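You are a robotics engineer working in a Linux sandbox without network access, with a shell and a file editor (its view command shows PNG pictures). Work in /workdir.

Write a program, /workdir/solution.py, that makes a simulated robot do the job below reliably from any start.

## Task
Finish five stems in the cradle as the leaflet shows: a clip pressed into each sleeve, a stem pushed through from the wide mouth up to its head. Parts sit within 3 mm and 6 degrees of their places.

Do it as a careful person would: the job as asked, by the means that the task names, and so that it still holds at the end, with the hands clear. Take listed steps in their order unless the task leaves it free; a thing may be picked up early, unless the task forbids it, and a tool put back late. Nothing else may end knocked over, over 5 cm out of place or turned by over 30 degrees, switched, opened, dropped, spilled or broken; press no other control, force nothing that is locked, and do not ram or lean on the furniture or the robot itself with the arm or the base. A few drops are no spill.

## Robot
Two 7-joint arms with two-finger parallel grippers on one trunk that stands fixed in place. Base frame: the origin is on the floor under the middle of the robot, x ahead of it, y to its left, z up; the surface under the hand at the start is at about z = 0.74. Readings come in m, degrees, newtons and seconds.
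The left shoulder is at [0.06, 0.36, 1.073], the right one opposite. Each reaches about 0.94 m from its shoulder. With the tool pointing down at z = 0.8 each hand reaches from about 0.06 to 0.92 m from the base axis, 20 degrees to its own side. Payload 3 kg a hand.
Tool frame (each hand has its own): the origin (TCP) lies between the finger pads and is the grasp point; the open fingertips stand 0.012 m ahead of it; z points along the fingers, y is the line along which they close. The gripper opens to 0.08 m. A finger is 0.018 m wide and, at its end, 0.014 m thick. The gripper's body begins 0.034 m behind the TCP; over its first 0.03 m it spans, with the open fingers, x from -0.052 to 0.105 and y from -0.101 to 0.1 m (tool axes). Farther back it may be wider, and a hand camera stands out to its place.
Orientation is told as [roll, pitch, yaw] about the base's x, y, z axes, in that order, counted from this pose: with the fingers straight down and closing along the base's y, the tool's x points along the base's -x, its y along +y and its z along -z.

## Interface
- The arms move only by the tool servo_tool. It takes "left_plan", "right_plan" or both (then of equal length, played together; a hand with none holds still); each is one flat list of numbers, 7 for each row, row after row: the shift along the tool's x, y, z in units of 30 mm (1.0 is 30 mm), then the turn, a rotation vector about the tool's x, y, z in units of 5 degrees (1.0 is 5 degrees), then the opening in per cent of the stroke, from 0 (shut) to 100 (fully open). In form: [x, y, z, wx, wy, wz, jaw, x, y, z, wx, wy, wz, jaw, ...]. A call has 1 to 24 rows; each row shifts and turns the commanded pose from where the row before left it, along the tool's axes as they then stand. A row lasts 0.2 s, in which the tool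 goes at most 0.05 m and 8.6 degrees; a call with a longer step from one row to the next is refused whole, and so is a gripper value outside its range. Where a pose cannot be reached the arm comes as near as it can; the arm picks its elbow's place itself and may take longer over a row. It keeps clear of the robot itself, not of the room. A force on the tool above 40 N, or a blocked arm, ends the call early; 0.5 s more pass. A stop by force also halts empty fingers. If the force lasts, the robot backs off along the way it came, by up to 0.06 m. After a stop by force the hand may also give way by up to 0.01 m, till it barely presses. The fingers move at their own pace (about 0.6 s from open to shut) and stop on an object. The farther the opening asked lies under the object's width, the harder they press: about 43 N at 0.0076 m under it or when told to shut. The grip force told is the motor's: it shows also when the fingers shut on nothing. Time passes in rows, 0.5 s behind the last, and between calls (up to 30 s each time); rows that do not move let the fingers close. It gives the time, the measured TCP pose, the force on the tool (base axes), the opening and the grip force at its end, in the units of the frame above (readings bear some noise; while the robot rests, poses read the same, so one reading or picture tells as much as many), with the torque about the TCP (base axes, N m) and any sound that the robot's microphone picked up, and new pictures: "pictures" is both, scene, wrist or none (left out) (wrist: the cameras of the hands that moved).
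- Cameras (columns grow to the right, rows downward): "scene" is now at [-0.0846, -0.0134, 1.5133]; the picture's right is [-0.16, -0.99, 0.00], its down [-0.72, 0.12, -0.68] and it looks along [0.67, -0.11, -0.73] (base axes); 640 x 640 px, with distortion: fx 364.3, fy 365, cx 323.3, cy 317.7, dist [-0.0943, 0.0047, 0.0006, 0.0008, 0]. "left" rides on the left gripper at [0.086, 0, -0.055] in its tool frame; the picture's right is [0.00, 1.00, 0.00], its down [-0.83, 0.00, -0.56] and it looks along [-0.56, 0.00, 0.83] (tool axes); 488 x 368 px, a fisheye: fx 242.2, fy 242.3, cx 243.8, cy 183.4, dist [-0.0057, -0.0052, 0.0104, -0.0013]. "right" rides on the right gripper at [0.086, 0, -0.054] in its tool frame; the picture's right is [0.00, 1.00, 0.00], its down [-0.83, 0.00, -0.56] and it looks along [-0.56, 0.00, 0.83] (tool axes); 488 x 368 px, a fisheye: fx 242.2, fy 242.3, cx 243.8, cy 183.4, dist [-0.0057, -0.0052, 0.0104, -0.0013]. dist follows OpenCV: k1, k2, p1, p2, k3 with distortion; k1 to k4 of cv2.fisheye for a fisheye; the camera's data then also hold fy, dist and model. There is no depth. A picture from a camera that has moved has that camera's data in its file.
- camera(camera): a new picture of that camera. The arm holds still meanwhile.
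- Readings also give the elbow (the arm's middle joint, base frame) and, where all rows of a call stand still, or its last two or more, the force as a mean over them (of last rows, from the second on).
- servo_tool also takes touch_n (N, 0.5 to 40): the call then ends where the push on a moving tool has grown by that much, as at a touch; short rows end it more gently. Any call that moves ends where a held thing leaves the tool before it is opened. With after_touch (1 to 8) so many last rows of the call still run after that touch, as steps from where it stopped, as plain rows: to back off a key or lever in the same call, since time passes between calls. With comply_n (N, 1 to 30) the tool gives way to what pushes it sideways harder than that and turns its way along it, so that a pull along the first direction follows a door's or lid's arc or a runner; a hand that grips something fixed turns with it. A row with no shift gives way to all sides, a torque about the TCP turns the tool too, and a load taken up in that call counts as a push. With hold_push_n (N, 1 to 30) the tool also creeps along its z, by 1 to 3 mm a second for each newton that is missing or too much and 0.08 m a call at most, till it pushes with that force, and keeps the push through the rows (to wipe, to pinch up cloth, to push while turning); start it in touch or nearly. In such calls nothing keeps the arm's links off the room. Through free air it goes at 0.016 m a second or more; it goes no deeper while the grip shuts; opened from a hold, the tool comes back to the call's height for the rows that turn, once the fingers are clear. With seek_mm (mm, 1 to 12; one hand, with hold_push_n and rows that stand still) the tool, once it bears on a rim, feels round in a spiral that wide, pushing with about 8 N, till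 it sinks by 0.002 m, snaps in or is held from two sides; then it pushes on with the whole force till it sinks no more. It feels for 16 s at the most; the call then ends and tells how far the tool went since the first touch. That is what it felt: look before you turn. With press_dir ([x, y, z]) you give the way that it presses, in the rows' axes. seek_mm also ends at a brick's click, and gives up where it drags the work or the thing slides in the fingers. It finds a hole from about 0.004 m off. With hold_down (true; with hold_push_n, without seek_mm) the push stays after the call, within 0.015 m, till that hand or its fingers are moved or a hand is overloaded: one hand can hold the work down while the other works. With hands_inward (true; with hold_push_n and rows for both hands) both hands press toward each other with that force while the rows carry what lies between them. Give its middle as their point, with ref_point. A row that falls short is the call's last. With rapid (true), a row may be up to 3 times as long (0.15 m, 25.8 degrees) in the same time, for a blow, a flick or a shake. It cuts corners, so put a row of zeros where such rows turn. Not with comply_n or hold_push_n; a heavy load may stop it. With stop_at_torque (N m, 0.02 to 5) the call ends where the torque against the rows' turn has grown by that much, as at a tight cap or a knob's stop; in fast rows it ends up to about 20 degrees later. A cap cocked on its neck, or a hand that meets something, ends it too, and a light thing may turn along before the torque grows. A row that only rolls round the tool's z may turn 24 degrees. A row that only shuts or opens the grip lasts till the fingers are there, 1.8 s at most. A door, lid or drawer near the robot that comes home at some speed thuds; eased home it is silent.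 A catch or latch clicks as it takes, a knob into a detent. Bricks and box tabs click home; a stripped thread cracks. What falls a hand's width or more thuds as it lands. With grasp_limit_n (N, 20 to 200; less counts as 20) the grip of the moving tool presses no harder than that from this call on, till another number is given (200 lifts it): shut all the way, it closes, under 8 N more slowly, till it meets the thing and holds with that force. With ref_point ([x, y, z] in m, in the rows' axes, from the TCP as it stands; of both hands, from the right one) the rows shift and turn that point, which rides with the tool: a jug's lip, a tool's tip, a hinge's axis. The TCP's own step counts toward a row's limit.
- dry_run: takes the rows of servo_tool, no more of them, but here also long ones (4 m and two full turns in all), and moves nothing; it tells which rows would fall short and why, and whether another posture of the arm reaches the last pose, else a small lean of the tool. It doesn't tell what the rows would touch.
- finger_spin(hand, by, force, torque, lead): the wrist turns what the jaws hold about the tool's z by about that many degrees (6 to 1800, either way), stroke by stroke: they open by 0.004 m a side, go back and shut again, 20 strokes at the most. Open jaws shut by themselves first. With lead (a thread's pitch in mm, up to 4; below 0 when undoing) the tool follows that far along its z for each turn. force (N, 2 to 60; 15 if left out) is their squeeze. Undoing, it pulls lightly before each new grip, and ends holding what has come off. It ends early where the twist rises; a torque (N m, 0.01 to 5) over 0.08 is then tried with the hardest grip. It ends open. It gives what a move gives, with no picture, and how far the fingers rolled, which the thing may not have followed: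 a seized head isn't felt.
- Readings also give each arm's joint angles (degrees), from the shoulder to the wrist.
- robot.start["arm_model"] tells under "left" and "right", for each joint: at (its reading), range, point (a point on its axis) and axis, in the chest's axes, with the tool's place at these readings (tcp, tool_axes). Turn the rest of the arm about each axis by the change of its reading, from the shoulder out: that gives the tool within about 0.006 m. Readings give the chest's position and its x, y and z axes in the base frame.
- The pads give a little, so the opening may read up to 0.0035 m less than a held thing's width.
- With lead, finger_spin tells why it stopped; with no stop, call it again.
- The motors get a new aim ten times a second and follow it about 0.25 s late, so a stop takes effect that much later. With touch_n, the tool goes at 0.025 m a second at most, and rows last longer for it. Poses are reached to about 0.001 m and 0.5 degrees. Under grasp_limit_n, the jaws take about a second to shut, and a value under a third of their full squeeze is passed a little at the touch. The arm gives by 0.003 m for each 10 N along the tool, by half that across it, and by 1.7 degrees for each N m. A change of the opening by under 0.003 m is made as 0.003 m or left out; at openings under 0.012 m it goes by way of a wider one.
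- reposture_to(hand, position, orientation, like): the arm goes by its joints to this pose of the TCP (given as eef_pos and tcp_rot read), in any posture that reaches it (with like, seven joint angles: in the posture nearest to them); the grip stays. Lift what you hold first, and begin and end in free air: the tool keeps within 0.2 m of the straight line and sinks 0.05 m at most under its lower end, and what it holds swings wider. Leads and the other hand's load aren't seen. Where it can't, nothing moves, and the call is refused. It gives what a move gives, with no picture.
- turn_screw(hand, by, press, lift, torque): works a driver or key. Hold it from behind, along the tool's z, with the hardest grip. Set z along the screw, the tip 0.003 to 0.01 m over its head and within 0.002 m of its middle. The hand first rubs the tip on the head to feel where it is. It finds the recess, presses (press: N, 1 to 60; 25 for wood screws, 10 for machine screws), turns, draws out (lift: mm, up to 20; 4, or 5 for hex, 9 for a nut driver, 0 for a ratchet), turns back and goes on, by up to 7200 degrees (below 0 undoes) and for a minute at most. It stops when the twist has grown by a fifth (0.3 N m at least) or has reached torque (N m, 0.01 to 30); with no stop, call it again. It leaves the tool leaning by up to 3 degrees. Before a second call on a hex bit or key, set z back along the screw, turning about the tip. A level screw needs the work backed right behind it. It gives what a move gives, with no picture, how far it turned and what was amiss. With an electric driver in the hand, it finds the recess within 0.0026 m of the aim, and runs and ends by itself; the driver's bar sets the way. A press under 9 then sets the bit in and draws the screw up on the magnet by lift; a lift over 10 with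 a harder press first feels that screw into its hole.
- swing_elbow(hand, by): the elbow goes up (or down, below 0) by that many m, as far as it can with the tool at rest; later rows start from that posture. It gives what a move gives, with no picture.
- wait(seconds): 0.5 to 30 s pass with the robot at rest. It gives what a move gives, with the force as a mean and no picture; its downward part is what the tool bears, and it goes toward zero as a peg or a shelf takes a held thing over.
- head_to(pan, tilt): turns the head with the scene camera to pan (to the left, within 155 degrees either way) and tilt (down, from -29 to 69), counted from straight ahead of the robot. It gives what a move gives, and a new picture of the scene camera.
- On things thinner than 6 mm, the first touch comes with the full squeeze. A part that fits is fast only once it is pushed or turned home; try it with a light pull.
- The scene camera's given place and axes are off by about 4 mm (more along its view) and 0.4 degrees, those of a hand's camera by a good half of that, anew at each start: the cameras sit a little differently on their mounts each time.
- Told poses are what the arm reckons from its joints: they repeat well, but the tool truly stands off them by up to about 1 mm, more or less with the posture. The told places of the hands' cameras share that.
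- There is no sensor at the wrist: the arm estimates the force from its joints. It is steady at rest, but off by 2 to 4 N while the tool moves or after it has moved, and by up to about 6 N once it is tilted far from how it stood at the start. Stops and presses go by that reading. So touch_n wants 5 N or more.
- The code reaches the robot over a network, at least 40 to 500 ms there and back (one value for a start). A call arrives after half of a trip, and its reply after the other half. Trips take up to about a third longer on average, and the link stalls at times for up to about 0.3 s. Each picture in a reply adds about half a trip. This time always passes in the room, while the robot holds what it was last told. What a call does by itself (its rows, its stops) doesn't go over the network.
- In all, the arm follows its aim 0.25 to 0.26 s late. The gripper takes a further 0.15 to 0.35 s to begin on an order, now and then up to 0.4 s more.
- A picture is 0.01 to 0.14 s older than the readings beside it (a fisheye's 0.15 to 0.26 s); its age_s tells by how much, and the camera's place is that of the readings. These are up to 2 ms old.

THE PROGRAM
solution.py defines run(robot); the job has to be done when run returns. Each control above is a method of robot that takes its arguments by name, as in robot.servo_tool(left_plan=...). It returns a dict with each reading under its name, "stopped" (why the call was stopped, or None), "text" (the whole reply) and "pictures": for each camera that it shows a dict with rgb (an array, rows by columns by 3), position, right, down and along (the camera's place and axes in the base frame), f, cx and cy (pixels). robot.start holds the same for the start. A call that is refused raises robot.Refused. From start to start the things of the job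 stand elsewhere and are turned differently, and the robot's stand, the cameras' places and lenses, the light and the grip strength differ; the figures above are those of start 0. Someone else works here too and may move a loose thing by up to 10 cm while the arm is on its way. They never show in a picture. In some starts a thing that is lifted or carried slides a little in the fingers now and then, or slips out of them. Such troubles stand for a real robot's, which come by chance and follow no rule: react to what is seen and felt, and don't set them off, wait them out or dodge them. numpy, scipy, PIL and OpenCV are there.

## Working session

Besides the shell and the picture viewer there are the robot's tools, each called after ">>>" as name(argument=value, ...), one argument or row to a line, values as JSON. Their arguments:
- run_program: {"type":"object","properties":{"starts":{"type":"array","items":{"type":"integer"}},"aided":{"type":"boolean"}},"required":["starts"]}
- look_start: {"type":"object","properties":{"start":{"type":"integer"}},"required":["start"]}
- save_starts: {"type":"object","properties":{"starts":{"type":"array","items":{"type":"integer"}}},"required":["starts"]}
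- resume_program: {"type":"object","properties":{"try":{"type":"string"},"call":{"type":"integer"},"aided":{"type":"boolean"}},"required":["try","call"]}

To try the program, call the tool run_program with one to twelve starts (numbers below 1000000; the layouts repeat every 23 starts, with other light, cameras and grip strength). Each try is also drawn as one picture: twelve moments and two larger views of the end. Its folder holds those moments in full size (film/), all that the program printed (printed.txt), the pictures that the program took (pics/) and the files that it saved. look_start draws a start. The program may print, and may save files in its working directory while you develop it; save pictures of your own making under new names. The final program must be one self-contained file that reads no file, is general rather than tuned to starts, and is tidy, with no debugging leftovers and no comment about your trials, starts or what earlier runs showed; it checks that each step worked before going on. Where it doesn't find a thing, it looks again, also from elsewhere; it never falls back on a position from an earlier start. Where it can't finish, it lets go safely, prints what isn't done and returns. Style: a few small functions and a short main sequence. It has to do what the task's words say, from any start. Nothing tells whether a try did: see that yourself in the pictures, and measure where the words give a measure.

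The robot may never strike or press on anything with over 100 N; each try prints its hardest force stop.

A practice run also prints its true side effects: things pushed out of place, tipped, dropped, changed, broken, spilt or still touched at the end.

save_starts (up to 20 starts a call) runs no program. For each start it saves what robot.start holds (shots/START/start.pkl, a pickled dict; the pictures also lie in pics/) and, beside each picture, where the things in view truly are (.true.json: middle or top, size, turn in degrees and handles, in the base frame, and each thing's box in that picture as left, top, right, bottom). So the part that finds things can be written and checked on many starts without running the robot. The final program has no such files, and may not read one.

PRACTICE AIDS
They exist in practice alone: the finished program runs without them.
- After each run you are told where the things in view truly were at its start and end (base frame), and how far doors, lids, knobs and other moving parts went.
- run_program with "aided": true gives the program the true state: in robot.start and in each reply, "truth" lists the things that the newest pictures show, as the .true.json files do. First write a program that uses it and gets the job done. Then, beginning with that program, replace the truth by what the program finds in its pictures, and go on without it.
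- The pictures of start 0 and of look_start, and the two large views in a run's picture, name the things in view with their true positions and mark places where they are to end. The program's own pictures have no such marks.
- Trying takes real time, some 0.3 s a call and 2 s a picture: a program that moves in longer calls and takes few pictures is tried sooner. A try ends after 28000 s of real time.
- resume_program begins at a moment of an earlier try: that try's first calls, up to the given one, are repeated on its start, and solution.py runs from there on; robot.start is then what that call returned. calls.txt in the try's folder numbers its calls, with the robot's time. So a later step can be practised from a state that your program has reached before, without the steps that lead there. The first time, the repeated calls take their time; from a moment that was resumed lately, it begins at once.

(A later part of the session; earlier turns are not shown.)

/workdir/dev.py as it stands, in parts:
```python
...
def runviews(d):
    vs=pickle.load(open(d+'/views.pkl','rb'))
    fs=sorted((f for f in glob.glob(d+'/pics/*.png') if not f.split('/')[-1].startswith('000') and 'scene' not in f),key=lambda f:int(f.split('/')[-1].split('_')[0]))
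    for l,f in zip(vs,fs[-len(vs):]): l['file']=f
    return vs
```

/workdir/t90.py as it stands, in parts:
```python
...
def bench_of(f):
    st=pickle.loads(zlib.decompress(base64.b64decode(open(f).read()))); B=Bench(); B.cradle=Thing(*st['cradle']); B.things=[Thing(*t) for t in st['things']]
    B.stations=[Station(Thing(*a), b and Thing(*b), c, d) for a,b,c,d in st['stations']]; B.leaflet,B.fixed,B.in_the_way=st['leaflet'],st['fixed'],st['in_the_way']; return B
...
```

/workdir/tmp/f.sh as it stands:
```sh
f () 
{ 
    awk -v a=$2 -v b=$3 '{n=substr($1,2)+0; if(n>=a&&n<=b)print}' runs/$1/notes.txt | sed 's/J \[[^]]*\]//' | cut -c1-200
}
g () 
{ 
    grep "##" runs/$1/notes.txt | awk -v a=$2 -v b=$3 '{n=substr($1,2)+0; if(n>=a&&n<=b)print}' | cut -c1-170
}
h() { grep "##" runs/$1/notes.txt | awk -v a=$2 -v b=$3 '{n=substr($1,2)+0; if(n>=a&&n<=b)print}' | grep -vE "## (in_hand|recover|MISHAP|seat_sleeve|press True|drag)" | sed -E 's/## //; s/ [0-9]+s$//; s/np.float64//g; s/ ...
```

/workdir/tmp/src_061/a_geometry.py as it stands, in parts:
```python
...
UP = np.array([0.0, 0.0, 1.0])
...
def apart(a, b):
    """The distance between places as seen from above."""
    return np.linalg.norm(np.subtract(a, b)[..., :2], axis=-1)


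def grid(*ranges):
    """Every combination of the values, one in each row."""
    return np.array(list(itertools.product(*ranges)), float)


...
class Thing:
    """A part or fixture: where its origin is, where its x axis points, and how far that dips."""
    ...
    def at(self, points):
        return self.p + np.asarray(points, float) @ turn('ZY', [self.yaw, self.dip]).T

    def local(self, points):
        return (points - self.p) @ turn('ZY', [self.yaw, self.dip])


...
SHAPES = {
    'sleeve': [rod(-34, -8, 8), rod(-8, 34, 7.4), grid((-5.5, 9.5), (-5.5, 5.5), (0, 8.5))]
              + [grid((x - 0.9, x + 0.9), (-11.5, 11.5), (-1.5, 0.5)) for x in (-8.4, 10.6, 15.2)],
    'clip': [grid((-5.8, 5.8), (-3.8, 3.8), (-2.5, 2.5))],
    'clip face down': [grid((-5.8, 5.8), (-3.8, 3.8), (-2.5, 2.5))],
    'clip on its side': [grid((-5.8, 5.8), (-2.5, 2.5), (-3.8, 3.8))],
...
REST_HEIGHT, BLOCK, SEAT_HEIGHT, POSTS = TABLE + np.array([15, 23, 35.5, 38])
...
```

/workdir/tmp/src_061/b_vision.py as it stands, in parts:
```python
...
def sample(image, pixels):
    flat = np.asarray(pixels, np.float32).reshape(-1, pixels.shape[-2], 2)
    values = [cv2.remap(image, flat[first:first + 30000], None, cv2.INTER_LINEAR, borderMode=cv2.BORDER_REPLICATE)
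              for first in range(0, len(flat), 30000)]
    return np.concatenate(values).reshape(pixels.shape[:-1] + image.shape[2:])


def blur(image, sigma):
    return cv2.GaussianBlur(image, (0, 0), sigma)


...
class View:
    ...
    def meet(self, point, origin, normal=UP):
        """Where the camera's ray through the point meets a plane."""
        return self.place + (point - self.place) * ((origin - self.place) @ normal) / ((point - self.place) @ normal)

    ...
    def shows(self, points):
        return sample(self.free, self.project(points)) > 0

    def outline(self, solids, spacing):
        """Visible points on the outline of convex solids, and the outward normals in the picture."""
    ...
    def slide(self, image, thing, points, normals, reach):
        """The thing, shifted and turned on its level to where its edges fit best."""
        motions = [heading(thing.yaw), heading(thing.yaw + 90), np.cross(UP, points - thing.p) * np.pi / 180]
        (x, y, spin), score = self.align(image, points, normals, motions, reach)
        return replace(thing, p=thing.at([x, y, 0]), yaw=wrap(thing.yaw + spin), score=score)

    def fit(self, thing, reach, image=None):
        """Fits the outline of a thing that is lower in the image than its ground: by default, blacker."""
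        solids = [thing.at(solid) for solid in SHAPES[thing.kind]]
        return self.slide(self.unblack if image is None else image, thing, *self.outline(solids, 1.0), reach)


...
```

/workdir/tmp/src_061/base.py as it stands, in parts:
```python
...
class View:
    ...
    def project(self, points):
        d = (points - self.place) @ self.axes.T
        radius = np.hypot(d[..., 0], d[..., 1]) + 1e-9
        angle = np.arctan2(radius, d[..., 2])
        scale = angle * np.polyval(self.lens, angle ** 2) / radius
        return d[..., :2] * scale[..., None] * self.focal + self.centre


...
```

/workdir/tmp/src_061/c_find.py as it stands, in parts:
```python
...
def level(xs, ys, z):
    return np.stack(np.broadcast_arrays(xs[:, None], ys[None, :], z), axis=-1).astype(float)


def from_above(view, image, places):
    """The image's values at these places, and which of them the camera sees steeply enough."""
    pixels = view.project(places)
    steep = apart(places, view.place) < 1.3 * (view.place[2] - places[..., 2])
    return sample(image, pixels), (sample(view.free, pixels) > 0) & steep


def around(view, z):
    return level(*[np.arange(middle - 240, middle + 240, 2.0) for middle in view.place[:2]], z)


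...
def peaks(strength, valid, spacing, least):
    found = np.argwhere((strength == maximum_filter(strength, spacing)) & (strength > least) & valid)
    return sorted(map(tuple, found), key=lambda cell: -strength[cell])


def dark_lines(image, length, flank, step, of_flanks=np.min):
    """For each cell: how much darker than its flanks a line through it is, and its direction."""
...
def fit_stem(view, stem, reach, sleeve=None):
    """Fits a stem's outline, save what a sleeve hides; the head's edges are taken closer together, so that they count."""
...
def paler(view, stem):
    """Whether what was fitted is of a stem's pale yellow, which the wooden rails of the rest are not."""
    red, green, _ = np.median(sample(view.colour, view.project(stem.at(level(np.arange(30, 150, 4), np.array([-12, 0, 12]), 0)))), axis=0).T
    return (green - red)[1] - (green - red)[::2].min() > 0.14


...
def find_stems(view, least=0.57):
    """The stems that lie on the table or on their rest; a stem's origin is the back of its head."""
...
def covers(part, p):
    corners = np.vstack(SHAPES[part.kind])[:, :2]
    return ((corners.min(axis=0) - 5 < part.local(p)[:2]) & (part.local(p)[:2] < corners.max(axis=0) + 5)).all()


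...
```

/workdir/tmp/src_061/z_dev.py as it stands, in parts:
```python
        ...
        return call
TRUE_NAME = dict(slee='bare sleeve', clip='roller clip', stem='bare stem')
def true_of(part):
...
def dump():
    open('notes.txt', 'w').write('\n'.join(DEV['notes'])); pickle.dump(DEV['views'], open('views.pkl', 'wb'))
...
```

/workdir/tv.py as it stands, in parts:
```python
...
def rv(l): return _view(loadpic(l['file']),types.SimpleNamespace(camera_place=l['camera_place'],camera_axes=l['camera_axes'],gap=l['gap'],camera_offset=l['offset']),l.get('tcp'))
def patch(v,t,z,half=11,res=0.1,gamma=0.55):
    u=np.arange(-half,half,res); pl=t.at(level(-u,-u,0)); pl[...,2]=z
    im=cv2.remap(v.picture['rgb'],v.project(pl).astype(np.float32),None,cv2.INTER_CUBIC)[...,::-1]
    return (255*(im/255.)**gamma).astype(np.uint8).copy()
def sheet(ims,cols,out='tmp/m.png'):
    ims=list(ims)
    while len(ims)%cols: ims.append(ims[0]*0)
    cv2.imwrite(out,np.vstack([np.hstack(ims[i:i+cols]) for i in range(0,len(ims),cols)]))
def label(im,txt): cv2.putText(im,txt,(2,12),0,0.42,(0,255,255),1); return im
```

```bash
cd /workdir; grep -E "## (head|take|roll_stem|fetch_stem|push_on|lay_flat|push_home|set_aside|MISHAP|put_back|choose_stem)" runs/061_start53/notes.txt | awk '{n=substr($1,2)+0; if(n>=400)print}' | sed -E 's/ +/ /g; s/\[ /[/g' | cut -c1-190
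```

```text
[405] ## take True gap 5.0 9s
[411] ## set_aside True 24s
[418] ## choose_stem n5 mid [729. -221.3 755. ] -9.2 s0.75 level True true [745 -116 755] y-5 t0 | [740 -151 755] y-7 t0 | [735 -186 755] y-8 t0 | [729 -222 755] y-9 t0 | [758 -557 744] y0 t
[425] ## take True gap 10.9 13s
[430] ## set_aside True 32s
[437] ## choose_stem n5 mid [734.4 -186.1 755. ] -8.2 s0.77 level True true [745 -116 755] y-5 t0 | [740 -151 755] y-7 t0 | [735 -186 755] y-8 t0 | [759 -523 744] y-1 t0 | [758 -557 744] y0 
[443] ## take True gap 10.9 11s
[449] ## set_aside True 28s
[456] ## choose_stem n5 mid [739.3 -150.4 755. ] -7.1 s0.77 level True true [745 -116 755] y-5 t0 | [740 -151 755] y-7 t0 | [758 -487 744] y-1 t0 | [759 -523 744] y-1 t0 | [758 -557 744] y0 
[464] ## take True gap 5.0 11s
[475] ## set_aside True 33s
[482] ## choose_stem n5 mid [744.3 -114.5 755. ] -5.2 s0.77 level True true [745 -116 755] y-5 t0 | [760 -453 744] y-1 t0 | [757 -489 744] y0 t0 | [758 -523 744] y-1 t0 | [758 -557 744] y0 t
[489] ## take False gap 0.0 11s
[496] ## choose_stem n5 mid [743.1 -111.7 755. ] -16.6 s0.76 level True true [744 -112 755] y-17 t45 | [760 -453 744] y-1 t0 | [757 -489 744] y0 t0 | [758 -523 744] y-1 t0 | [758 -557 744] y
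[502] ## take True gap 12.7 8s
[518] ## roll_stem 13s
[521] ## choose_stem n4 NONE true [747 -107 755] y-17 t135 | [760 -453 744] y-1 t0 | [757 -489 744] y0 t0 | [758 -523 744] y-1 t0 | [758 -557 744] y0 t0 4s
[528] ## choose_stem n4 mid [760.2 -452. 744. ] -0.7 s0.75 level True true [747 -107 755] y-17 t135 | [760 -453 744] y-1 t0 | [757 -489 744] y0 t0 | [758 -523 744] y-1 t0 | [758 -557 744] y0
[535] ## take True gap 10.9 8s
[535] ## fetch_stem 6.0 [89.9 -7. -14. ] short 45 264s
[567] ## push_on short 41.9 8s
[571] ## head roll 0 mid [860.5 -6.9 775.5] s0.59 true [861. -8. 774.] y90.0 t0 z[0.77, 0.778] sleeve [860. -16. 776.] y90.0 t0 z[0.767, 0.784]
[579] ## push_home short 0.2 10s
[582] ## head roll 0 mid [860.2 36.3 775.5] s0.65 true [861. 35. 774.] y90.0 t0 z[0.77, 0.778] sleeve [860. -16. 776.] y90.0 t0 z[0.767, 0.784]
[589] ## choose_stem n3 mid [756.9 -488.5 744. ] 0.5 s0.76 level True true [861 35 774] y90 t0 | [747 -107 755] y-17 t135 | [757 -489 744] y0 t0 | [758 -523 744] y-1 t0 | [758 -557 744] y0 t
[597] ## take True gap 10.9 12s
[597] ## fetch_stem 5.2 [89.8 -7. -4. ] short -0 26s
[632] ## push_on short -1.1 24s
[636] ## head roll 0 mid [814.7 35.6 775.5] s0.60 true [815. 35. 774.] y90.0 t0 z[0.77, 0.778] sleeve [815. -16. 776.] y90.0 t0 z[0.767, 0.784]
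[643] ## choose_stem n2 mid [759. -523.4 744. ] -1.0 s0.76 level True true [861 35 774] y90 t0 | [815 35 774] y90 t0 | [747 -107 755] y-17 t135 | [758 -523 744] y-1 t0 | [758 -557 744] y0 t0
[650] ## take True gap 10.9 16s
[650] ## fetch_stem 2.1 [89.8 -7. 0. ] short -0 31s
[686] ## push_on short -1.6 22s
[690] ## head roll 0 mid [770.6 35.5 775.5] s0.58 true [771. 35. 774.] y90.0 t0 z[0.77, 0.778] sleeve [770. -16. 776.] y90.0 t0 z[0.767, 0.784]
[697] ## choose_stem n1 mid [758.1 -557.4 744. ] -0.1 s0.73 level True true [861 35 774] y90 t0 | [815 35 774] y90 t0 | [771 35 774] y90 t0 | [747 -107 755] y-17 t135 | [758 -557 744] y0 t0 
[705] ## take True gap 10.9 18s
[705] ## fetch_stem 1.7 [89.7 -7. 0. ] short -0 36s
[778] ## push_on short -0.3 22s
[782] ## head roll 0 mid [725.7 35. 775.5] s0.61 true [726. 35. 774.] y90.0 t0 z[0.77, 0.778] sleeve [725. -16. 776.] y90.0 t0 z[0.767, 0.784]
[806] ## choose_stem n1 mid [747.3 -107.8 755. ] -16.6 s0.73 level True true [861 35 774] y90 t0 | [815 35 774] y90 t0 | [771 35 774] y90 t0 | [726 35 774] y90 t0 | [747 -107 755] y-17 t135 
[811] ## take True gap 12.7 14s
[822] ## roll_stem 17s
[825] ## choose_stem n0 NONE true [861 35 774] y90 t0 | [815 35 774] y90 t0 | [771 35 774] y90 t0 | [726 30 774] y90 t0 | [746 -113 755] y-17 t45 5s
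[846] ## choose_stem n0 NONE true [861 35 774] y90 t0 | [815 35 774] y90 t0 | [771 35 774] y90 t0 | [726 30 774] y90 t0 | [746 -113 755] y-17 t45 8s
[867] ## choose_stem n0 NONE true [861 35 774] y90 t0 | [815 35 774] y90 t0 | [771 35 774] y90 t0 | [726 30 774] y90 t0 | [746 -113 755] y-17 t45 6s
[924] ## choose_stem n0 NONE true [861 35 774] y90 t0 | [815 35 774] y90 t0 | [771 35 774] y90 t0 | [726 30 774] y90 t0 | [746 -113 755] y-17 t45 5s
[945] ## choose_stem n0 NONE true [861 35 774] y90 t0 | [815 35 774] y90 t0 | [771 35 774] y90 t0 | [726 30 774] y90 t0 | [746 -113 755] y-17 t45 5s
[969] ## choose_stem n1 mid [745.4 -112.4 755. ] -16.7 s0.71 level True true [861 35 774] y90 t0 | [815 35 774] y90 t0 | [771 35 774] y90 t0 | [726 30 774] y90 t0 | [746 -113 755] y-17 t45 1
[977] ## take True gap 12.7 9s
[992] ## roll_stem 14s
[998] ## choose_stem n1 mid [744.6 -117. 755. ] -16.5 s0.75 level True true [861 35 774] y90 t0 | [815 35 774] y90 t0 | [771 35 774] y90 t0 | [726 30 774] y89 t0 | [745 -118 755] y-17 t45 8s
[1006] ## take True gap 13.0 11s
[1019] ## roll_stem 13s
[1022] ## choose_stem n0 NONE true [861 35 774] y90 t0 | [815 35 774] y90 t0 | [771 35 774] y90 t0 | [726 29 774] y89 t0 | [743 -123 755] y-17 t135 4s
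[1043] ## choose_stem n0 NONE true [861 35 774] y90 t0 | [815 35 774] y90 t0 | [771 35 774] y90 t0 | [726 29 774] y89 t0 | [743 -123 755] y-17 t135 5s
```

```bash
cd /workdir; . tmp/f.sh; f 061_start53 480 521 | cut -c1-150; cat raw.py; cat t90.py | head -30; cat tv.py
```

```text
[480] r 1 [ 658.6 -235.4  788.1] [ -0.3  50.1 -90.7] F [0.6 2.5 4.1] gap 80.0  {'touch_n': 8}  
[481] r 2 [ 658.4 -235.3  788.2] [ -0.4  50.1 -90.7] F [0.3 2.5 4.1] gap 80.0    
[482] ## choose_stem n5 mid [ 744.3 -114.5  755. ] -5.2 s0.77 level True true [ 745 -116  755] y-5 t0 | [ 760 -453  744] y-1 t0 | [ 757 -489  744] y0 
[483] r 18 [ 642.6 -104.4  816.6] [  0.1 -20.   -5.2] F [-1.   1.4  2.4] gap 17.4    
[484] r 2 [ 642.4 -105.6  816.5] [  0.1 -19.9  -5.3] F [-1.   1.3  1.8] gap 17.4    
[485] r 2 [ 642.5 -105.9  770.1] [  0.1 -19.9  -5.4] F [-1.8  1.1  3.7] gap 17.4  {'touch_n': 6}  
[486] r 1 [ 642.3 -105.8  761.3] [  0.1 -19.9  -5.3] F [-1.   1.6  3.1] gap 17.4  {'touch_n': 6}  
[487] r 1 [ 642.3 -105.7  761.3] [  0.1 -19.9  -5.3] F [-1.2  1.7  2.9] gap 10.9  {'grasp_limit_n': 30}  
[488] r 3 [ 642.8 -106.   786. ] [  0.1 -19.9  -5.3] F [-0.7 -0.1  0.2] gap 0.0   stopped in row 3 (right hand): the held thing left the tool; the com
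[489] r 0 [ 642.8 -105.9  785.9] [  0.1 -19.9  -5.3] F [-0.9 -0.2  0.4] gap 0.0  {'seconds': 1}  
[489] ## take False gap 0.0 11s
[490] r 9 [ 753.8 -132.2  878.7] [ -0.1  19.9 -14.9] F [-0.9  0.3  1.6] gap 80.0    
[491] r 2 [ 753.9 -131.9  878.8] [ -0.1  19.8 -14.9] F [-0.8  0.2  1.9] gap 80.0    
[493] r 14 [ 638.9 -215.7  817.1] [ -0.1  49.9 -90.1] F [0.4 2.2 1.2] gap 80.0    
[494] r 1 [ 638.9 -214.9  788.4] [ -0.1  49.9 -90. ] F [-1.2  2.2  3.5] gap 80.0  {'touch_n': 8}  
[495] r 2 [ 638.9 -215.   788.6] [ -0.1  49.9 -90. ] F [-1.   2.2  3.5] gap 80.0    
[496] ## choose_stem n5 mid [ 743.1 -111.7  755. ] -16.6 s0.76 level True true [ 744 -112  755] y-17 t45 | [ 760 -453  744] y-1 t0 | [ 757 -489  744] 
[497] r 17 [644.  -82.6 816.1] [  0.  -20.1 -16.9] F [-0.7  0.3  2.3] gap 17.0    
[498] r 1 [644.  -82.9 771.8] [  0.  -20.  -16.9] F [0.2 0.7 3.5] gap 17.0  {'touch_n': 6}  
[499] r 1 [644.  -83.1 762.3] [  0.  -20.  -16.9] F [-0.5  0.3  3.8] gap 17.0  {'touch_n': 6}  
[500] r 2 [645.  -82.3 762.5] [  0.  -20.  -16.9] F [0.7 1.4 3. ] gap 17.0    
[501] r 1 [645.  -82.3 762.6] [  0.  -20.  -16.4] F [1.7 0.8 3.2] gap 12.7  {'grasp_limit_n': 30}  
[502] r 3 [644.5 -82.6 787.4] [  0.  -20.  -16.5] F [0.1 0.1 0.5] gap 12.7    
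[502] ## take True gap 12.7 8s
[503] r 1 [644.9 -82.2 772.1] [  0.  -20.  -16.4] F [-1.3  0.5  2.7] gap 12.7  {'touch_n': 6}  
[504] r 1 [644.9 -82.5 762. ] [  0.  -20.1 -16.4] F [-0.1  1.5  5. ] gap 12.7  {'touch_n': 6}  
[505] r 2 [644.8 -82.5 762.1] [  0.  -20.  -16.4] F [-0.2  1.5  4.4] gap 12.7    
[506] r 2 [644.9 -82.3 763.1] [  0.  -20.  -16.4] F [-0.4  1.9  3.3] gap 12.7    
[507] r 2 [644.8 -82.3 763. ] [  0.  -20.  -16.4] F [-0.2  1.9  3.4] gap 12.7    
[508] r 2 [644.9 -82.1 762.2] [  0.  -20.  -16.4] F [0.7 1.9 2.9] gap 12.7    
[509] r 1 [645.5 -82.  762.2] [  0.  -20.  -16.4] F [-0.4  1.   2.8] gap 25.7    
[510] r 2 [645.2 -82.  781.6] [  0.  -20.  -16.4] F [-1.   1.4  1.5] gap 25.7    
[511] r 24 [ 719.5 -107.8  814.7] [  0.   -1.5 148.6] F [-1.7 -0.5  1.7] gap 0.0    
[512] r 3 [ 725.8 -110.2  813.9] [ -0.1   0.2 163.5] F [-1.8 -0.5  1.6] gap 0.0    
[513] r 1 [ 726.2 -109.7  778.9] [ -0.1   0.2 163.4] F [-1.2  1.8  2.5] gap 0.0  {'touch_n': 6}  
[514] r 1 [ 726.5 -110.8  769.8] [ -0.1   0.3 163.3] F [-0.1  1.7  3. ] gap 0.0  {'touch_n': 6}  
[515] r 2 [ 726.8 -110.2  769.7] [ -0.1   0.2 163.4] F [-0.9 -0.5  4.1] gap 0.0    
[516] r 2 [ 727.3 -109.8  769.7] [ -0.2   0.3 163.3] F [-0.6 -1.   8.6] gap 0.0    
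[517] r 5 [730.6 -99.4 769.8] [ -0.1   0.3 163.3] F [-0.1 -1.3 10. ] gap 0.0  {'touch_n': 18}  
[518] r 2 [728.8 -99.3 785.7] [  0.    0.1 163.3] F [-0.1  1.   1.2] gap 0.0    
[518] ## drag  13s
[518] ## roll_stem  13s
[519] r 7 [630.8 -70.5 865.1] [  0.1  20.1 165.2] F [-0.2  0.8  0.8] gap 80.0    
[520] r 2 [631.2 -70.8 864.9] [  0.1  20.  165.2] F [-1.   0.3  1.5] gap 80.0    
[521] ## choose_stem n4 NONE true [ 747 -107  755] y-17 t135 | [ 760 -453  744] y-1 t0 | [ 757 -489  744] y0 t0 | [ 758 -523  744] y-1 t0 | [ 758 -557
from tv import *
import sys
ims=[]
for a in sys.argv[1:]:
    run,call=a.split(':'); l=[l for l in runviews('runs/'+run) if l['call']<=int(call)][-1]
    ims.append(label(cv2.imread(l['file']),f"{run[4:]}:{l['call']}"))
sheet(ims,min(3,len(ims)))
from tv import *
import zlib,base64,sys
def bench_of(f):
    st=pickle.loads(zlib.decompress(base64.b64decode(open(f).read()))); B=Bench(); B.cradle=Thing(*st['cradle']); B.things=[Thing(*t) for t in st['things']]
    B.stations=[Station(Thing(*a), b and Thing(*b), c, d) for a,b,c,d in st['stations']]; B.leaflet,B.fixed,B.in_the_way=st['leaflet'],st['fixed'],st['in_the_way']; return B
if __name__=='__main__':
    B=bench_of('runs/055_start28/cp_431.txt'); print([(t.kind,t.at([101,0,0]).round(),round(t.yaw),round(t.score,2)) for t in B.things])
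    for l in runviews('runs/055_start28'):
        if 431<l['call']<615 and l['tag']=='stem':
            v=rv(l); print(l['call'],v.place.round(),[(t.at([101,0,0]).round().tolist()[:2],round(t.yaw),round(float(t.score),2)) for t in B.stems(v,0.5)])
from dev import *
import time,types
exec(''.join(open(f).read() for f in ['src/a_geometry.py','src/b_vision.py']+(['src/c_find.py'] if os.path.exists('src/c_find.py') else [])))
np.set_printoptions(precision=1,suppress=True,linewidth=170)
OFFS=pickle.load(open('tmp/offs.pkl','rb'))
_st={}
def fakehand(s,name,gap,off=None):
    if s not in _st: _st[s]=pickle.load(open(f'shots/{s}/start.pkl','rb'))
    st=_st[s]; p=np.array(st[name+'_eef_pos'])*1000; R=turn('xyz',st[name+'_tcp_rot'])@FINGERS_DOWN
    cp,ca=camera_pose(st['pictures'][name])
    return types.SimpleNamespace(camera_place=R.T@(cp-p),camera_axes=ca@R,gap=gap,camera_offset=OFFS[s,name] if off is None else off)
def _view(pic,h,tcp=None):
    place,axes=camera_pose(pic)
    if tcp is None: tcp=place-axes.T@h.camera_axes@h.camera_place
    h.camera_place=h.camera_place+h.camera_offset
    return View(pic,h,tcp)
def mk(s,l,off=None): return _view(l['pic'],fakehand(s,l['hand'],l['gap'],off))
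def truth(l,name): return [Thing(name,np.array(t['centre'])*1000,t['yaw']) for t in l['truth'] if t['name']==name]
def rv(l): return _view(loadpic(l['file']),types.SimpleNamespace(camera_place=l['camera_place'],camera_axes=l['camera_axes'],gap=l['gap'],camera_offset=l['offset']),l.get('tcp'))
def patch(v,t,z,half=11,res=0.1,gamma=0.55):
    u=np.arange(-half,half,res); pl=t.at(level(-u,-u,0)); pl[...,2]=z
    im=cv2.remap(v.picture['rgb'],v.project(pl).astype(np.float32),None,cv2.INTER_CUBIC)[...,::-1]
    return (255*(im/255.)**gamma).astype(np.uint8).copy()
def sheet(ims,cols,out='tmp/m.png'):
    ims=list(ims)
    while len(ims)%cols: ims.append(ims[0]*0)
    cv2.imwrite(out,np.vstack([np.hstack(ims[i:i+cols]) for i in range(0,len(ims),cols)]))
def label(im,txt): cv2.putText(im,txt,(2,12),0,0.42,(0,255,255),1); return im
```

```bash
cd /workdir; for s in 51 63; do grep -E "## (head|take|roll_stem|push_on|lay_flat|push_home|set_aside|MISHAP|put_back|swing)" runs/061_start$s/notes.txt | awk '{n=substr($1,2)+0; if(n>=400)print}' | sed -E 's/ +/ /g; s/\[ /[/g; s/ z\[.*//' | cut -c1-100 | head -32; echo; done;  grep -E "## choose" runs/061_start63/notes.txt | grep -nE "t(45|90|135|180)" | head -3 | sed -E 's/ +/ /g' | cut -c1-260
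```

```text
[437] ## take True gap 4.6 14s
[442] ## set_aside True 28s
[459] ## take True gap 10.6 15s
[465] ## set_aside True 29s
[480] ## take True gap 10.6 12s
[487] ## set_aside True 27s
[499] ## take True gap 4.9 9s
[505] ## set_aside True 22s
[519] ## take True gap 11.0 10s
[526] ## swing_stem True 14s
[551] ## push_on short 41.2 8s
[555] ## head roll 0 mid [861.8 44.4 775.5] s0.58 true [861. 43. 774.] y90.0 t0
[562] ## push_home short 5.5 12s
[565] ## head roll 2 mid [859.5 79.1 775.5] s0.44 true [859. 79. 774.] y91.0 t90
[571] ## lay_flat (-1, 0.12) 14s
[574] ## head roll 2 mid [862.5 79.1 775.5] s0.62 true [862. 79. 774.] y88.0 t99
[580] ## lay_flat (-1, 0.24) 13s
[584] ## head roll 0 mid [861.6 79.9 775.5] s0.64 true [861. 79. 774.] y89.0 t180
[590] ## push_home short 0.0 13s
[593] ## head roll 0 mid [861.2 85.4 775.5] s0.60 true [860. 85. 774.] y90.0 t180
[610] ## take True gap 11.0 14s
[614] ## swing_stem True 19s
[688] ## push_on short 26.9 22s
[692] ## head roll 0 mid [816.3 57.7 775.5] s0.61 true [816. 57. 774.] y90.0 t0
[699] ## push_home short 1.0 21s
[702] ## head roll 0 mid [816.1 85.8 775.5] s0.61 true [816. 85. 774.] y90.0 t0
[714] ## take True gap 10.6 14s
[719] ## swing_stem True 21s
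[749] ## push_on short 0.1 21s
[753] ## head roll 0 mid [770.5 85. 775.5] s0.58 true [770. 85. 774.] y90.0 t0
[765] ## take True gap 10.6 12s
[771] ## swing_stem True 22s

[412] ## take True gap 10.4 10s
[426] ## take True gap 10.4 10s
[449] ## take True gap 6.5 13s
[467] ## take True gap 10.4 8s
[510] ## take True gap 5.0 10s
[519] ## set_aside True 25s
[531] ## take True gap 10.8 8s
[537] ## set_aside True 22s
[550] ## take True gap 5.0 8s
[555] ## set_aside True 17s
[567] ## take True gap 5.0 6s
[572] ## set_aside True 17s
[587] ## take True gap 10.8 14s
[593] ## swing_stem True 19s
[627] ## push_on short 41.8 18s
[631] ## head roll 0 mid [860.1 43.9 775.5] s0.60 true [860. 43. 774.] y90.0 t0
[637] ## push_home short 1.0 16s
[640] ## head roll 0 mid [859.9 85.6 775.5] s0.62 true [860. 85. 774.] y90.0 t0
[656] ## take True gap 10.8 15s
[663] ## swing_stem True 23s
[687] ## push_on short 26.4 20s
[691] ## head roll 0 mid [814.3 59.7 775.5] s0.63 true [814. 59. 774.] y90.0 t0
[700] ## push_home short 1.3 20s
[703] ## head roll 0 mid [814.6 86.3 775.5] s0.62 true [815. 85. 774.] y90.0 t0
[718] ## take False gap 0.0 18s
[730] ## take True gap 10.8 12s
[737] ## swing_stem True 21s
[799] ## push_on short -1.3 19s
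[803] ## head roll 0 mid [771.1 84.9 775.5] s0.59 true [771. 85. 774.] y89.0 t180
[817] ## take True gap 10.8 13s
[821] ## swing_stem True 17s
[850] ## push_on short -0.7 15s

9:[725] ## choose_stem n3 mid [ 764.4 -422.5 744. ] -3.3 s0.72 level True true [860 85 774] y90 t0 | [815 85 774] y90 t0 | [ 763 -422 744] y-3 t180 | [ 760 -470 744] y1 t0 | [ 759 -507 744] y0 t0 17s
10:[810] ## choose_stem n2 mid [ 761.2 -468.9 744. ] 1.0 s0.74 level True true [860 85 774] y90 t0 | [815 85 774] y90 t0 | [771 85 774] y89 t180 | [ 760 -470 744] y1 t0 | [ 759 -507 744] y0 t0 13s
11:[861] ## choose_stem n1 mid [ 760.7 -506.3 744. ] 0.1 s0.72 level True true [860 85 774] y90 t0 | [815 85 774] y90 t0 | [771 85 774] y89 t180 | [724 85 774] y90 t0 | [ 759 -507 744] y0 t0 11s
```

```bash
cd /workdir; cat > t93.py <<'EOF'
from tv import *
import sys
ims=[]
for a in sys.argv[1:]:
    run,call,x,y=a.split(':'); l=[l for l in runviews('runs/'+run) if l['call']<=int(call)][-1]; v=rv(l)
    ts=[t for t in l['truth'] if t['name']=='bare stem']; t=min(ts,key=lambda t:apart(np.array(t['centre'])*1000,[float(x),float(y),0]))
    s=Thing('stem',np.array(t['centre'])*1000,t['yaw']); s.p=s.at([-101.5+10,0,0])
    ims.append(label(patch(v,s,s.p[2]+4,half=16,res=16/190,gamma=1.0),f"{run[4:]}:{l['call']} t{t['tilt']} {v.place.round()}"))
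sheet(ims,4)
EOF
python t93.py 061_start51:555:861:43 061_start51:584:861:79 061_start51:593:861:85 061_start51:702:816:85 061_start63:703:815:85 061_start63:803:771:85 061_start63:725:763:-422 061_start63:810:760:-470
```

```text
(no output)
```

View /workdir/tmp/m.png

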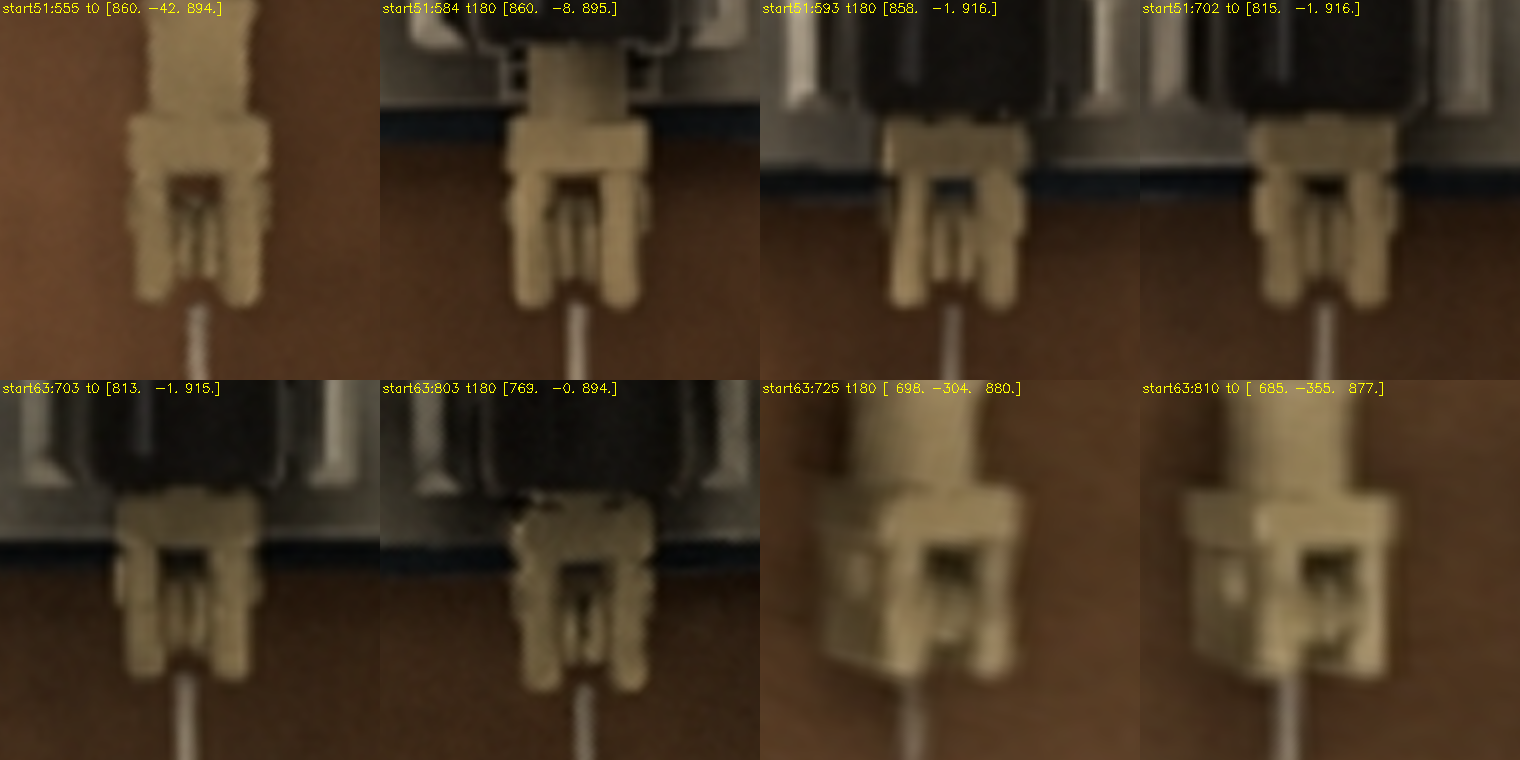

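```bash
cd /workdir; python - <<'EOF'
from tv import *
for l in runviews('runs/061_start55'):
    if l['call']>930:
        print(l['call'],l['hand'],[(np.array(t['centre'])*1000).round().astype(int).tolist() for t in l['truth'] if t['name']=='bare stem' and abs(t['centre'][0]-0.725)<0.01])
EOF
. tmp/f.sh; f 061_start55 944 1003 | grep -v "##" | cut -c1-100 | sed -E 's/ +/ /g' | head -70; python raw.py 061_start55:943 061_start55:966 061_start55:1002
```

```text
943 right [[725, 85, 774]]
946 right [[725, 85, 774]]
950 right [[725, 85, 774]]
963 left [[725, 85, 774]]
967 left [[725, 85, 774]]
1002 right [[725, 79, 774]]
1006 left [[725, 79, 774]]
[944] r 17 [ 671.7 -454.6 859.4] [ -0.2 19.8 119.9] F [3.6 1.7 0.9] gap 79.9 
[945] r 2 [ 671.7 -454.5 859.4] [ -0.2 19.8 119.9] F [3.6 1.7 1. ] gap 79.9 
[947] r 9 [ 687.7 -381.6 816.6] [ 0. 49.8 90.1] F [ 1.1 -0.1 1. ] gap 79.9 
[948] r 1 [ 687.5 -382.4 777.3] [ 0. 49.9 90.2] F [ 3.5 -0.2 3.2] gap 79.9 {'touch_n': 8} 
[949] r 2 [ 687.6 -382.3 777.4] [ 0. 49.8 90.2] F [ 3.5 -0.2 3. ] gap 79.9 
[951] r 17 [ 656.9 -506.9 814.8] [-0.2 -6.8 -1. ] F [3.7 2.3 0.1] gap 16.9 
[952] r 2 [ 656.4 -506.4 762.7] [-0.3 -6.8 -0.9] F [ 3.3 -1.1 2.1] gap 16.9 {'touch_n': 6} 
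[953] r 1 [ 657.5 -506.9 754. ] [-0.3 -6.8 -0.9] F [2.7 0.8 2.2] gap 16.9 {'touch_n': 6} 
[954] r 2 [ 656.6 -507. 753.4] [-0.2 -6.8 -0.9] F [2.1 1.3 3.5] gap 16.9 
[955] r 1 [ 656.5 -507. 753.4] [-0.2 -6.8 -0.9] F [2.3 1.6 2.2] gap 10.8 {'grasp_limit_n': 30} 
[956] r 3 [ 656.2 -506.9 778.2] [-0.2 -6.8 -0.9] F [2.3 1. 1.6] gap 10.8 
[957] r 24 [ 677.2 -284.1 802.5] [ 0. -6.7 89.2] F [1.4 1.7 1.7] gap 10.8 
[958] r 3 [ 677.9 -244.4 802.6] [ 0.1 -6.9 89.6] F [1.9 0.4 0.8] gap 10.8 
[959] r 1 [ 677.8 -243.7 794.2] [ 0. -6.9 89.6] F [1.6 1.3 0.9] gap 10.8 {'touch_n': 6} 
[960] r 1 [ 678.2 -244.3 784.8] [ 0. -6.9 89.6] F [3.8 1.4 1.9] gap 10.8 {'touch_n': 6} 
[961] l 20 [617.9 -28.8 828.4] [ 0.2 19.7 164.9] F [-2.1 2. -1.4] gap 79.7 
[962] l 2 [618.6 -28.6 828.5] [ 0.2 19.7 165. ] F [-1.6 1.3 -1.5] gap 79.7 
[964] l 8 [551.5 -44. 818.8] [ 0.2 49.7 -179.9] F [ 0.3 -1.3 3.8] gap 79.7 
[965] l 1 [550.5 -43.4 808.5] [ 0. 49.6 -179.9] F [-1.8 0.6 1.6] gap 79.7 {'touch_n': 8} 
[966] l 2 [550.6 -43.4 808.8] [ 0.1 49.6 -179.9] F [-1.7 0.7 1.6] gap 79.7 
[968] l 17 [680.6 34.8 814.8] [ -0.1 -0.2 -90.6] F [-0.6 1.5 0.4] gap 0.0 
[969] l 1 [680.5 34.2 808.6] [ -0.1 -0.2 -90.7] F [0. 1.4 0.7] gap 0.0 {'touch_n': 6} 
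[970] l 1 [680.1 34.2 799.6] [ -0.1 -0.2 -90.7] F [-1.8 1.4 -0.8] gap 0.0 {'touch_n': 6} 
[971] l 3 [680.6 33.9 799.1] [ 0. -0.2 -90.7] F [-3.9 2.4 4.4] gap 0.0 
[972] r 4 [ 665.6 -231.9 785.2] [ 0. -6.9 89.1] F [1.7 1.8 1.7] gap 10.8 
[973] r 14 [ 679.6 -212.1 783.7] [ 0. -6.9 89. ] F [ 1.9 0.6 -0.3] gap 10.8 {'touch_n': 7} 
[974] r 2 [ 679.6 -210.9 783.7] [ 0. -6.9 89. ] F [ 2.5 1.2 -0.1] gap 10.8 
[975] r 24 [ 680. -203.4 783.9] [ 0. -6.9 89. ] F [3.7 0.3 1.5] gap 10.8 {'touch_n': 7} stopped 
[976] r 3 [ 680.2 -207.2 782.8] [ 0. -7. 89.] F [3.8 0.4 1.7] gap 10.8 
[977] r 24 [ 680.2 -203.5 782.1] [ 0. -6.9 89. ] F [4.5 0.3 3.1] gap 10.8 {'touch_n': 7} stopped 
[978] r 3 [ 681.3 -207.4 786.3] [ 0. -6.9 89. ] F [4.2 1.1 0.6] gap 10.8 
[979] r 24 [ 681.5 -203.5 786.4] [ 0. -6.9 89. ] F [ 3.5 -1.9 0.9] gap 10.8 {'touch_n': 7} stopp
[980] r 3 [ 677.3 -207.1 781.7] [ 0. -6.9 89. ] F [ 0.9 2.3 -0.1] gap 10.8 
[981] r 24 [ 678. -203.6 781.9] [ 0. -6.8 89. ] F [ 1.6 -0.5 1.3] gap 10.8 {'touch_n': 7} stopp
[982] r 3 [ 677.8 -207.3 785.6] [ 0. -6.9 89. ] F [ 3.1 0.3 -0.7] gap 10.8 
[983] r 24 [ 677.7 -203.3 785.8] [ 0. -6.8 89. ] F [ 4. -1.6 -0.2] gap 10.8 {'touch_n': 7} stopp
[984] r 3 [ 676.6 -207.4 784.4] [ 0. -6.9 89. ] F [ 3.1 1.5 -0.5] gap 10.8 
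[985] r 24 [ 677.2 -203.5 784.2] [ 0. -6.9 89. ] F [ 5.3 0.4 -1.1] gap 10.8 {'touch_n': 7} stopp
[986] r 3 [ 681.6 -207.2 784. ] [ 0. -6.9 89. ] F [1.3 0.2 0. ] gap 10.8 
[987] r 24 [ 681.8 -203.5 783.7] [ 0. -6.8 89. ] F [ 3.9 -0.5 1.1] gap 10.8 {'touch_n': 7} stopp
[988] r 3 [ 679.3 -207.1 781.3] [ 0. -6.9 89. ] F [5.4 1.7 1.9] gap 10.8 
[989] r 24 [ 680.1 -154. 779.9] [ 0. -6.9 89. ] F [1.9 0. 2. ] gap 10.8 {'touch_n': 7} 
[990] r 11 [ 680.7 -129.5 780.4] [ 0. -6.9 89. ] F [3. 0.4 2. ] gap 10.8 {'touch_n': 7} 
[991] r 6 [ 679. -130. 784.] [ 0. -6.8 89. ] F [ 2.9 -0.4 2.8] gap 10.8 
[992] l 2 [680.5 35.2 819.4] [ 0. -0.2 -90.7] F [-2.9 1.9 -0.1] gap 0.0 
[993] l 19 [ 480.1 540.7 1020. ] [ 0. -0.2 -90.7] F [0.1 0.4 0. ] gap 0.0 
[994] r 3 [679.2 -30.4 783.1] [ 0. -6.8 89. ] F [3.2 0.2 0.7] gap 10.8 {'touch_n': 7} 
[995] r 2 [680.2 -30.3 784.1] [ 0. -6.9 89. ] F [2.7 0.1 0.3] gap 10.8 
[996] r 9 [681.5 -16.6 784.5] [ 0. -6.9 89. ] F [ 4.5 -1.1 1.8] gap 10.8 {'touch_n': 7} stopped i
[997] r 1 [680.1 -16.5 784.5] [ 0. -6.9 89. ] F [4.1 1.5 1.4] gap 16.8 
[998] r 4 [680.3 -19.2 809.5] [ 0.1 -6.9 89. ] F [3.1 2.1 0.5] gap 16.8 
[999] r 7 [679.2 58.2 816.3] [ 0. 19.8 90.1] F [3.8 0.8 1.7] gap 79.9 
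[1000] r 1 [679.2 58. 813. ] [ 0. 19.8 90.1] F [4.4 1.5 0.6] gap 79.9 {'touch_n': 8} 
[1001] r 2 [679.4 58. 813.4] [-0.1 19.8 90.1] F [4.4 1.5 0.5] gap 79.9 
[1003] r 21 [ 482.1 -539.2 1020.9] [ 0. 0. 90.] F [4.6 1.1 1. ] gap 79.9 
```

View /workdir/tmp/m.png

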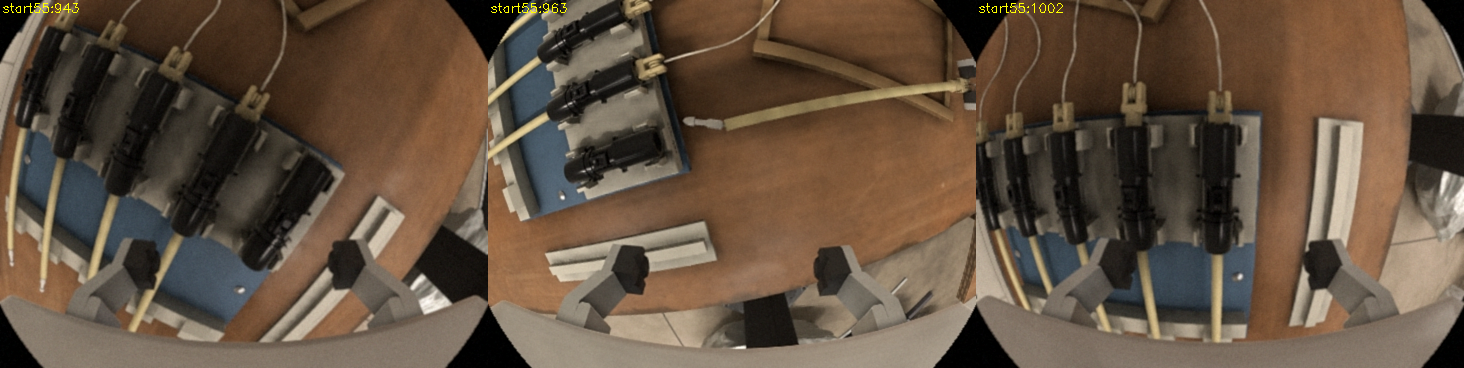

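```bash
cd /workdir; cat > t94.py <<'EOF'
from t90 import *
B=bench_of('runs/061_start53/cp_782.txt') if os.path.exists('runs/061_start53/cp_782.txt') else None
for l in runviews('runs/061_start53'):
    if l['call'] in (492,521,802,825,846,867,924,945,965,1022):
        v=rv(l); view=v
        ts=[t for t in l['truth'] if t['name']=='bare stem' and t['centre'][2]<0.76 and t['centre'][1]>-0.3]
        t=ts[0]; s=Thing('stem',np.array(t['centre'])*1000,t['yaw']); s.p=s.at([-101.5,0,0])
        f=fit_stem(v,s,[3,2,1])
        places = around(view, REST_HEIGHT)
        dim, valid = from_above(view, blur(view.unlike_stem, 1.0), places)
        yellow = np.abs(from_above(view, blur(view.warmth, 1.0), places)[0] - 0.42) < 0.28
        strength, yaws = dark_lines(np.where(valid, dim, np.median(dim)), 70, 4, 2.5)
        pk=[(places[c].round().tolist()[:2],yaws[c],round(float(strength[c]),2)) for c in peaks(strength, valid & yellow, 9, 0.25) if covers(s,places[c])]
        red, green, _ = np.median(sample(view.colour, view.project(f.at(level(np.arange(30, 150, 4), np.array([-12, 0, 12]), 0)))), axis=0).T
        print(l['call'],v.place.round(),'t',t['tilt'],'fit',round(f.score,2),v.shows(f.at(grid((-5,20,60),[0],[0]))),paler(v,f),(green-red).round(2),pk[:3],[(x.at([101,0,0]).round().tolist()[:2],round(x.yaw),round(float(x.score),2)) for x in find_stems(v,0.5)])
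EOF
python t94.py; python raw.py 061_start53:521 061_start53:825 061_start53:846
```

```text
492 [ 694. -113.  960.] t 45 fit 0.77 [ True  True  True] True [-0.3 -0.1 -0.3] [([730.0, -107.0], np.float64(162.5), 1.05), ([756.0, -115.0], np.float64(162.5), 1.01), ([770.0, -119.0], np.float64(162.5), 1.01)] [([743.0, -111.0], -17, 0.76)]
521 [691. -89. 946.] t 135 fit 0.75 [ True  True  True] True [-0.3 -0.1 -0.3] [([721.0, -99.0], np.float64(162.5), 0.99)] []
825 [693. -93. 957.] t 45 fit 0.74 [ True  True  True] True [-0.3 -0.1 -0.3] [([729.0, -107.0], np.float64(162.5), 1.03)] []
846 [689. -92. 959.] t 45 fit 0.74 [ True  True  True] True [-0.3 -0.1 -0.3] [([729.0, -108.0], np.float64(162.5), 1.03)] []
867 [ 692. -107.  957.] t 45 fit 0.76 [ True  True  True] True [-0.3 -0.1 -0.3] [([730.0, -107.0], np.float64(162.5), 1.06)] []
924 [ 701. -107.  965.] t 45 fit 0.74 [ True  True  True] True [-0.3 -0.1 -0.3] [([737.0, -109.0], np.float64(162.5), 1.03)] []
945 [ 710. -113.  942.] t 45 fit 0.71 [ True  True  True] True [-0.3 -0.1 -0.3] [([734.0, -109.0], np.float64(162.5), 1.0)] []
1022 [666. -87. 934.] t 135 fit 0.73 [ True  True  True] True [-0.3 -0.1 -0.2] [([690.0, -107.0], np.float64(162.5), 0.87)] []
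```

View /workdir/tmp/m.png

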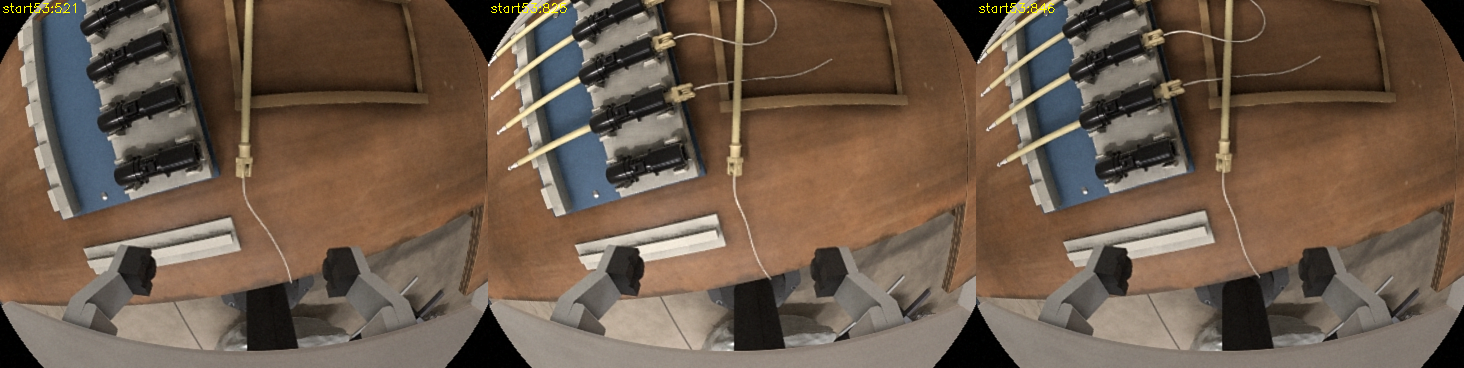

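```bash
cd /workdir; nproc; cat > t95.py <<'EOF'
from t90 import *
from multiprocessing import Pool
cv2.setNumThreads(1)
def cands(view):
    places = around(view, REST_HEIGHT)
    dim, valid = from_above(view, blur(view.unlike_stem, 1.0), places)
    yellow = np.abs(from_above(view, blur(view.warmth, 1.0), places)[0] - 0.42) < 0.28
    strength, yaws = dark_lines(np.where(valid, dim, np.median(dim)), 70, 4, 2.5)
    out=[]
    for cell in peaks(strength, valid & yellow, 9, 0.35)[:14]:
        line = view.fit(Thing('shaft', places[cell], yaws[cell]), [0, 3, 3], view.unlike_stem)
        ways = [Thing('stem', line.at([-105 * side, 0, 0]), line.yaw + 90 - 90 * side) for side in (1, -1)]
        row=[]
        for way in ways:
            a=fit_stem(view, way, [70, 0, 0]); b=fit_stem(view,a,[3,2,1])
            pts,nor=view.outline([b.at(s) for s in SHAPES['stem']],0.7); k=b.local(pts)[:,0]<16
            hs=view.slide(view.unlike_stem,b,pts[k],nor[k],[0.5,0.5,0]).score
            row.append(dict(p=b.p,yaw=b.yaw,s0=a.score,s=b.score,hs=hs,shows=view.shows(b.at(grid((-5,20,60),[0],[0]))).all(),pale=paler(view,b)))
        out.append((places[cell],row))
    return out
def job(a):
    run,l=a; v=rv(l)
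    if v.axes[2,2]>-0.85: return None
    ts=[]
    for t in l['truth']:
        if t['name']=='bare stem':
            s=Thing('stem',np.array(t['centre'])*1000,t['yaw']); s.p=s.at([-101.5,0,0]); ts.append((v.meet(s.p,REST_HEIGHT*UP),s.yaw,s.p[2],v.shows(s.at(grid((-5,20,60),[0],[0]))).all(),t['tilt']))
    return run,l['call'],l['tag'],v.place,ts,cands(v)
if __name__=='__main__':
    jobs=[(r,l) for r in ['061_start53','061_start55','061_start60','061_start63','061_start46','061_start50','055_start28','055_start35'] for l in runviews('runs/'+r) if l['tag']=='stem' or (l['call']<33 and l['hand']=='right') or (l['tag'] is None and l['call']>780 and l['hand']=='right')]
    print(len(jobs)); pickle.dump([r for r in Pool(8).map(job,jobs) if r],open('tmp/t95.pkl','wb'))
EOF
time python t95.py
```

```text
2
289
real	1m46.580s
user	3m25.577s
sys	0m2.494s
```

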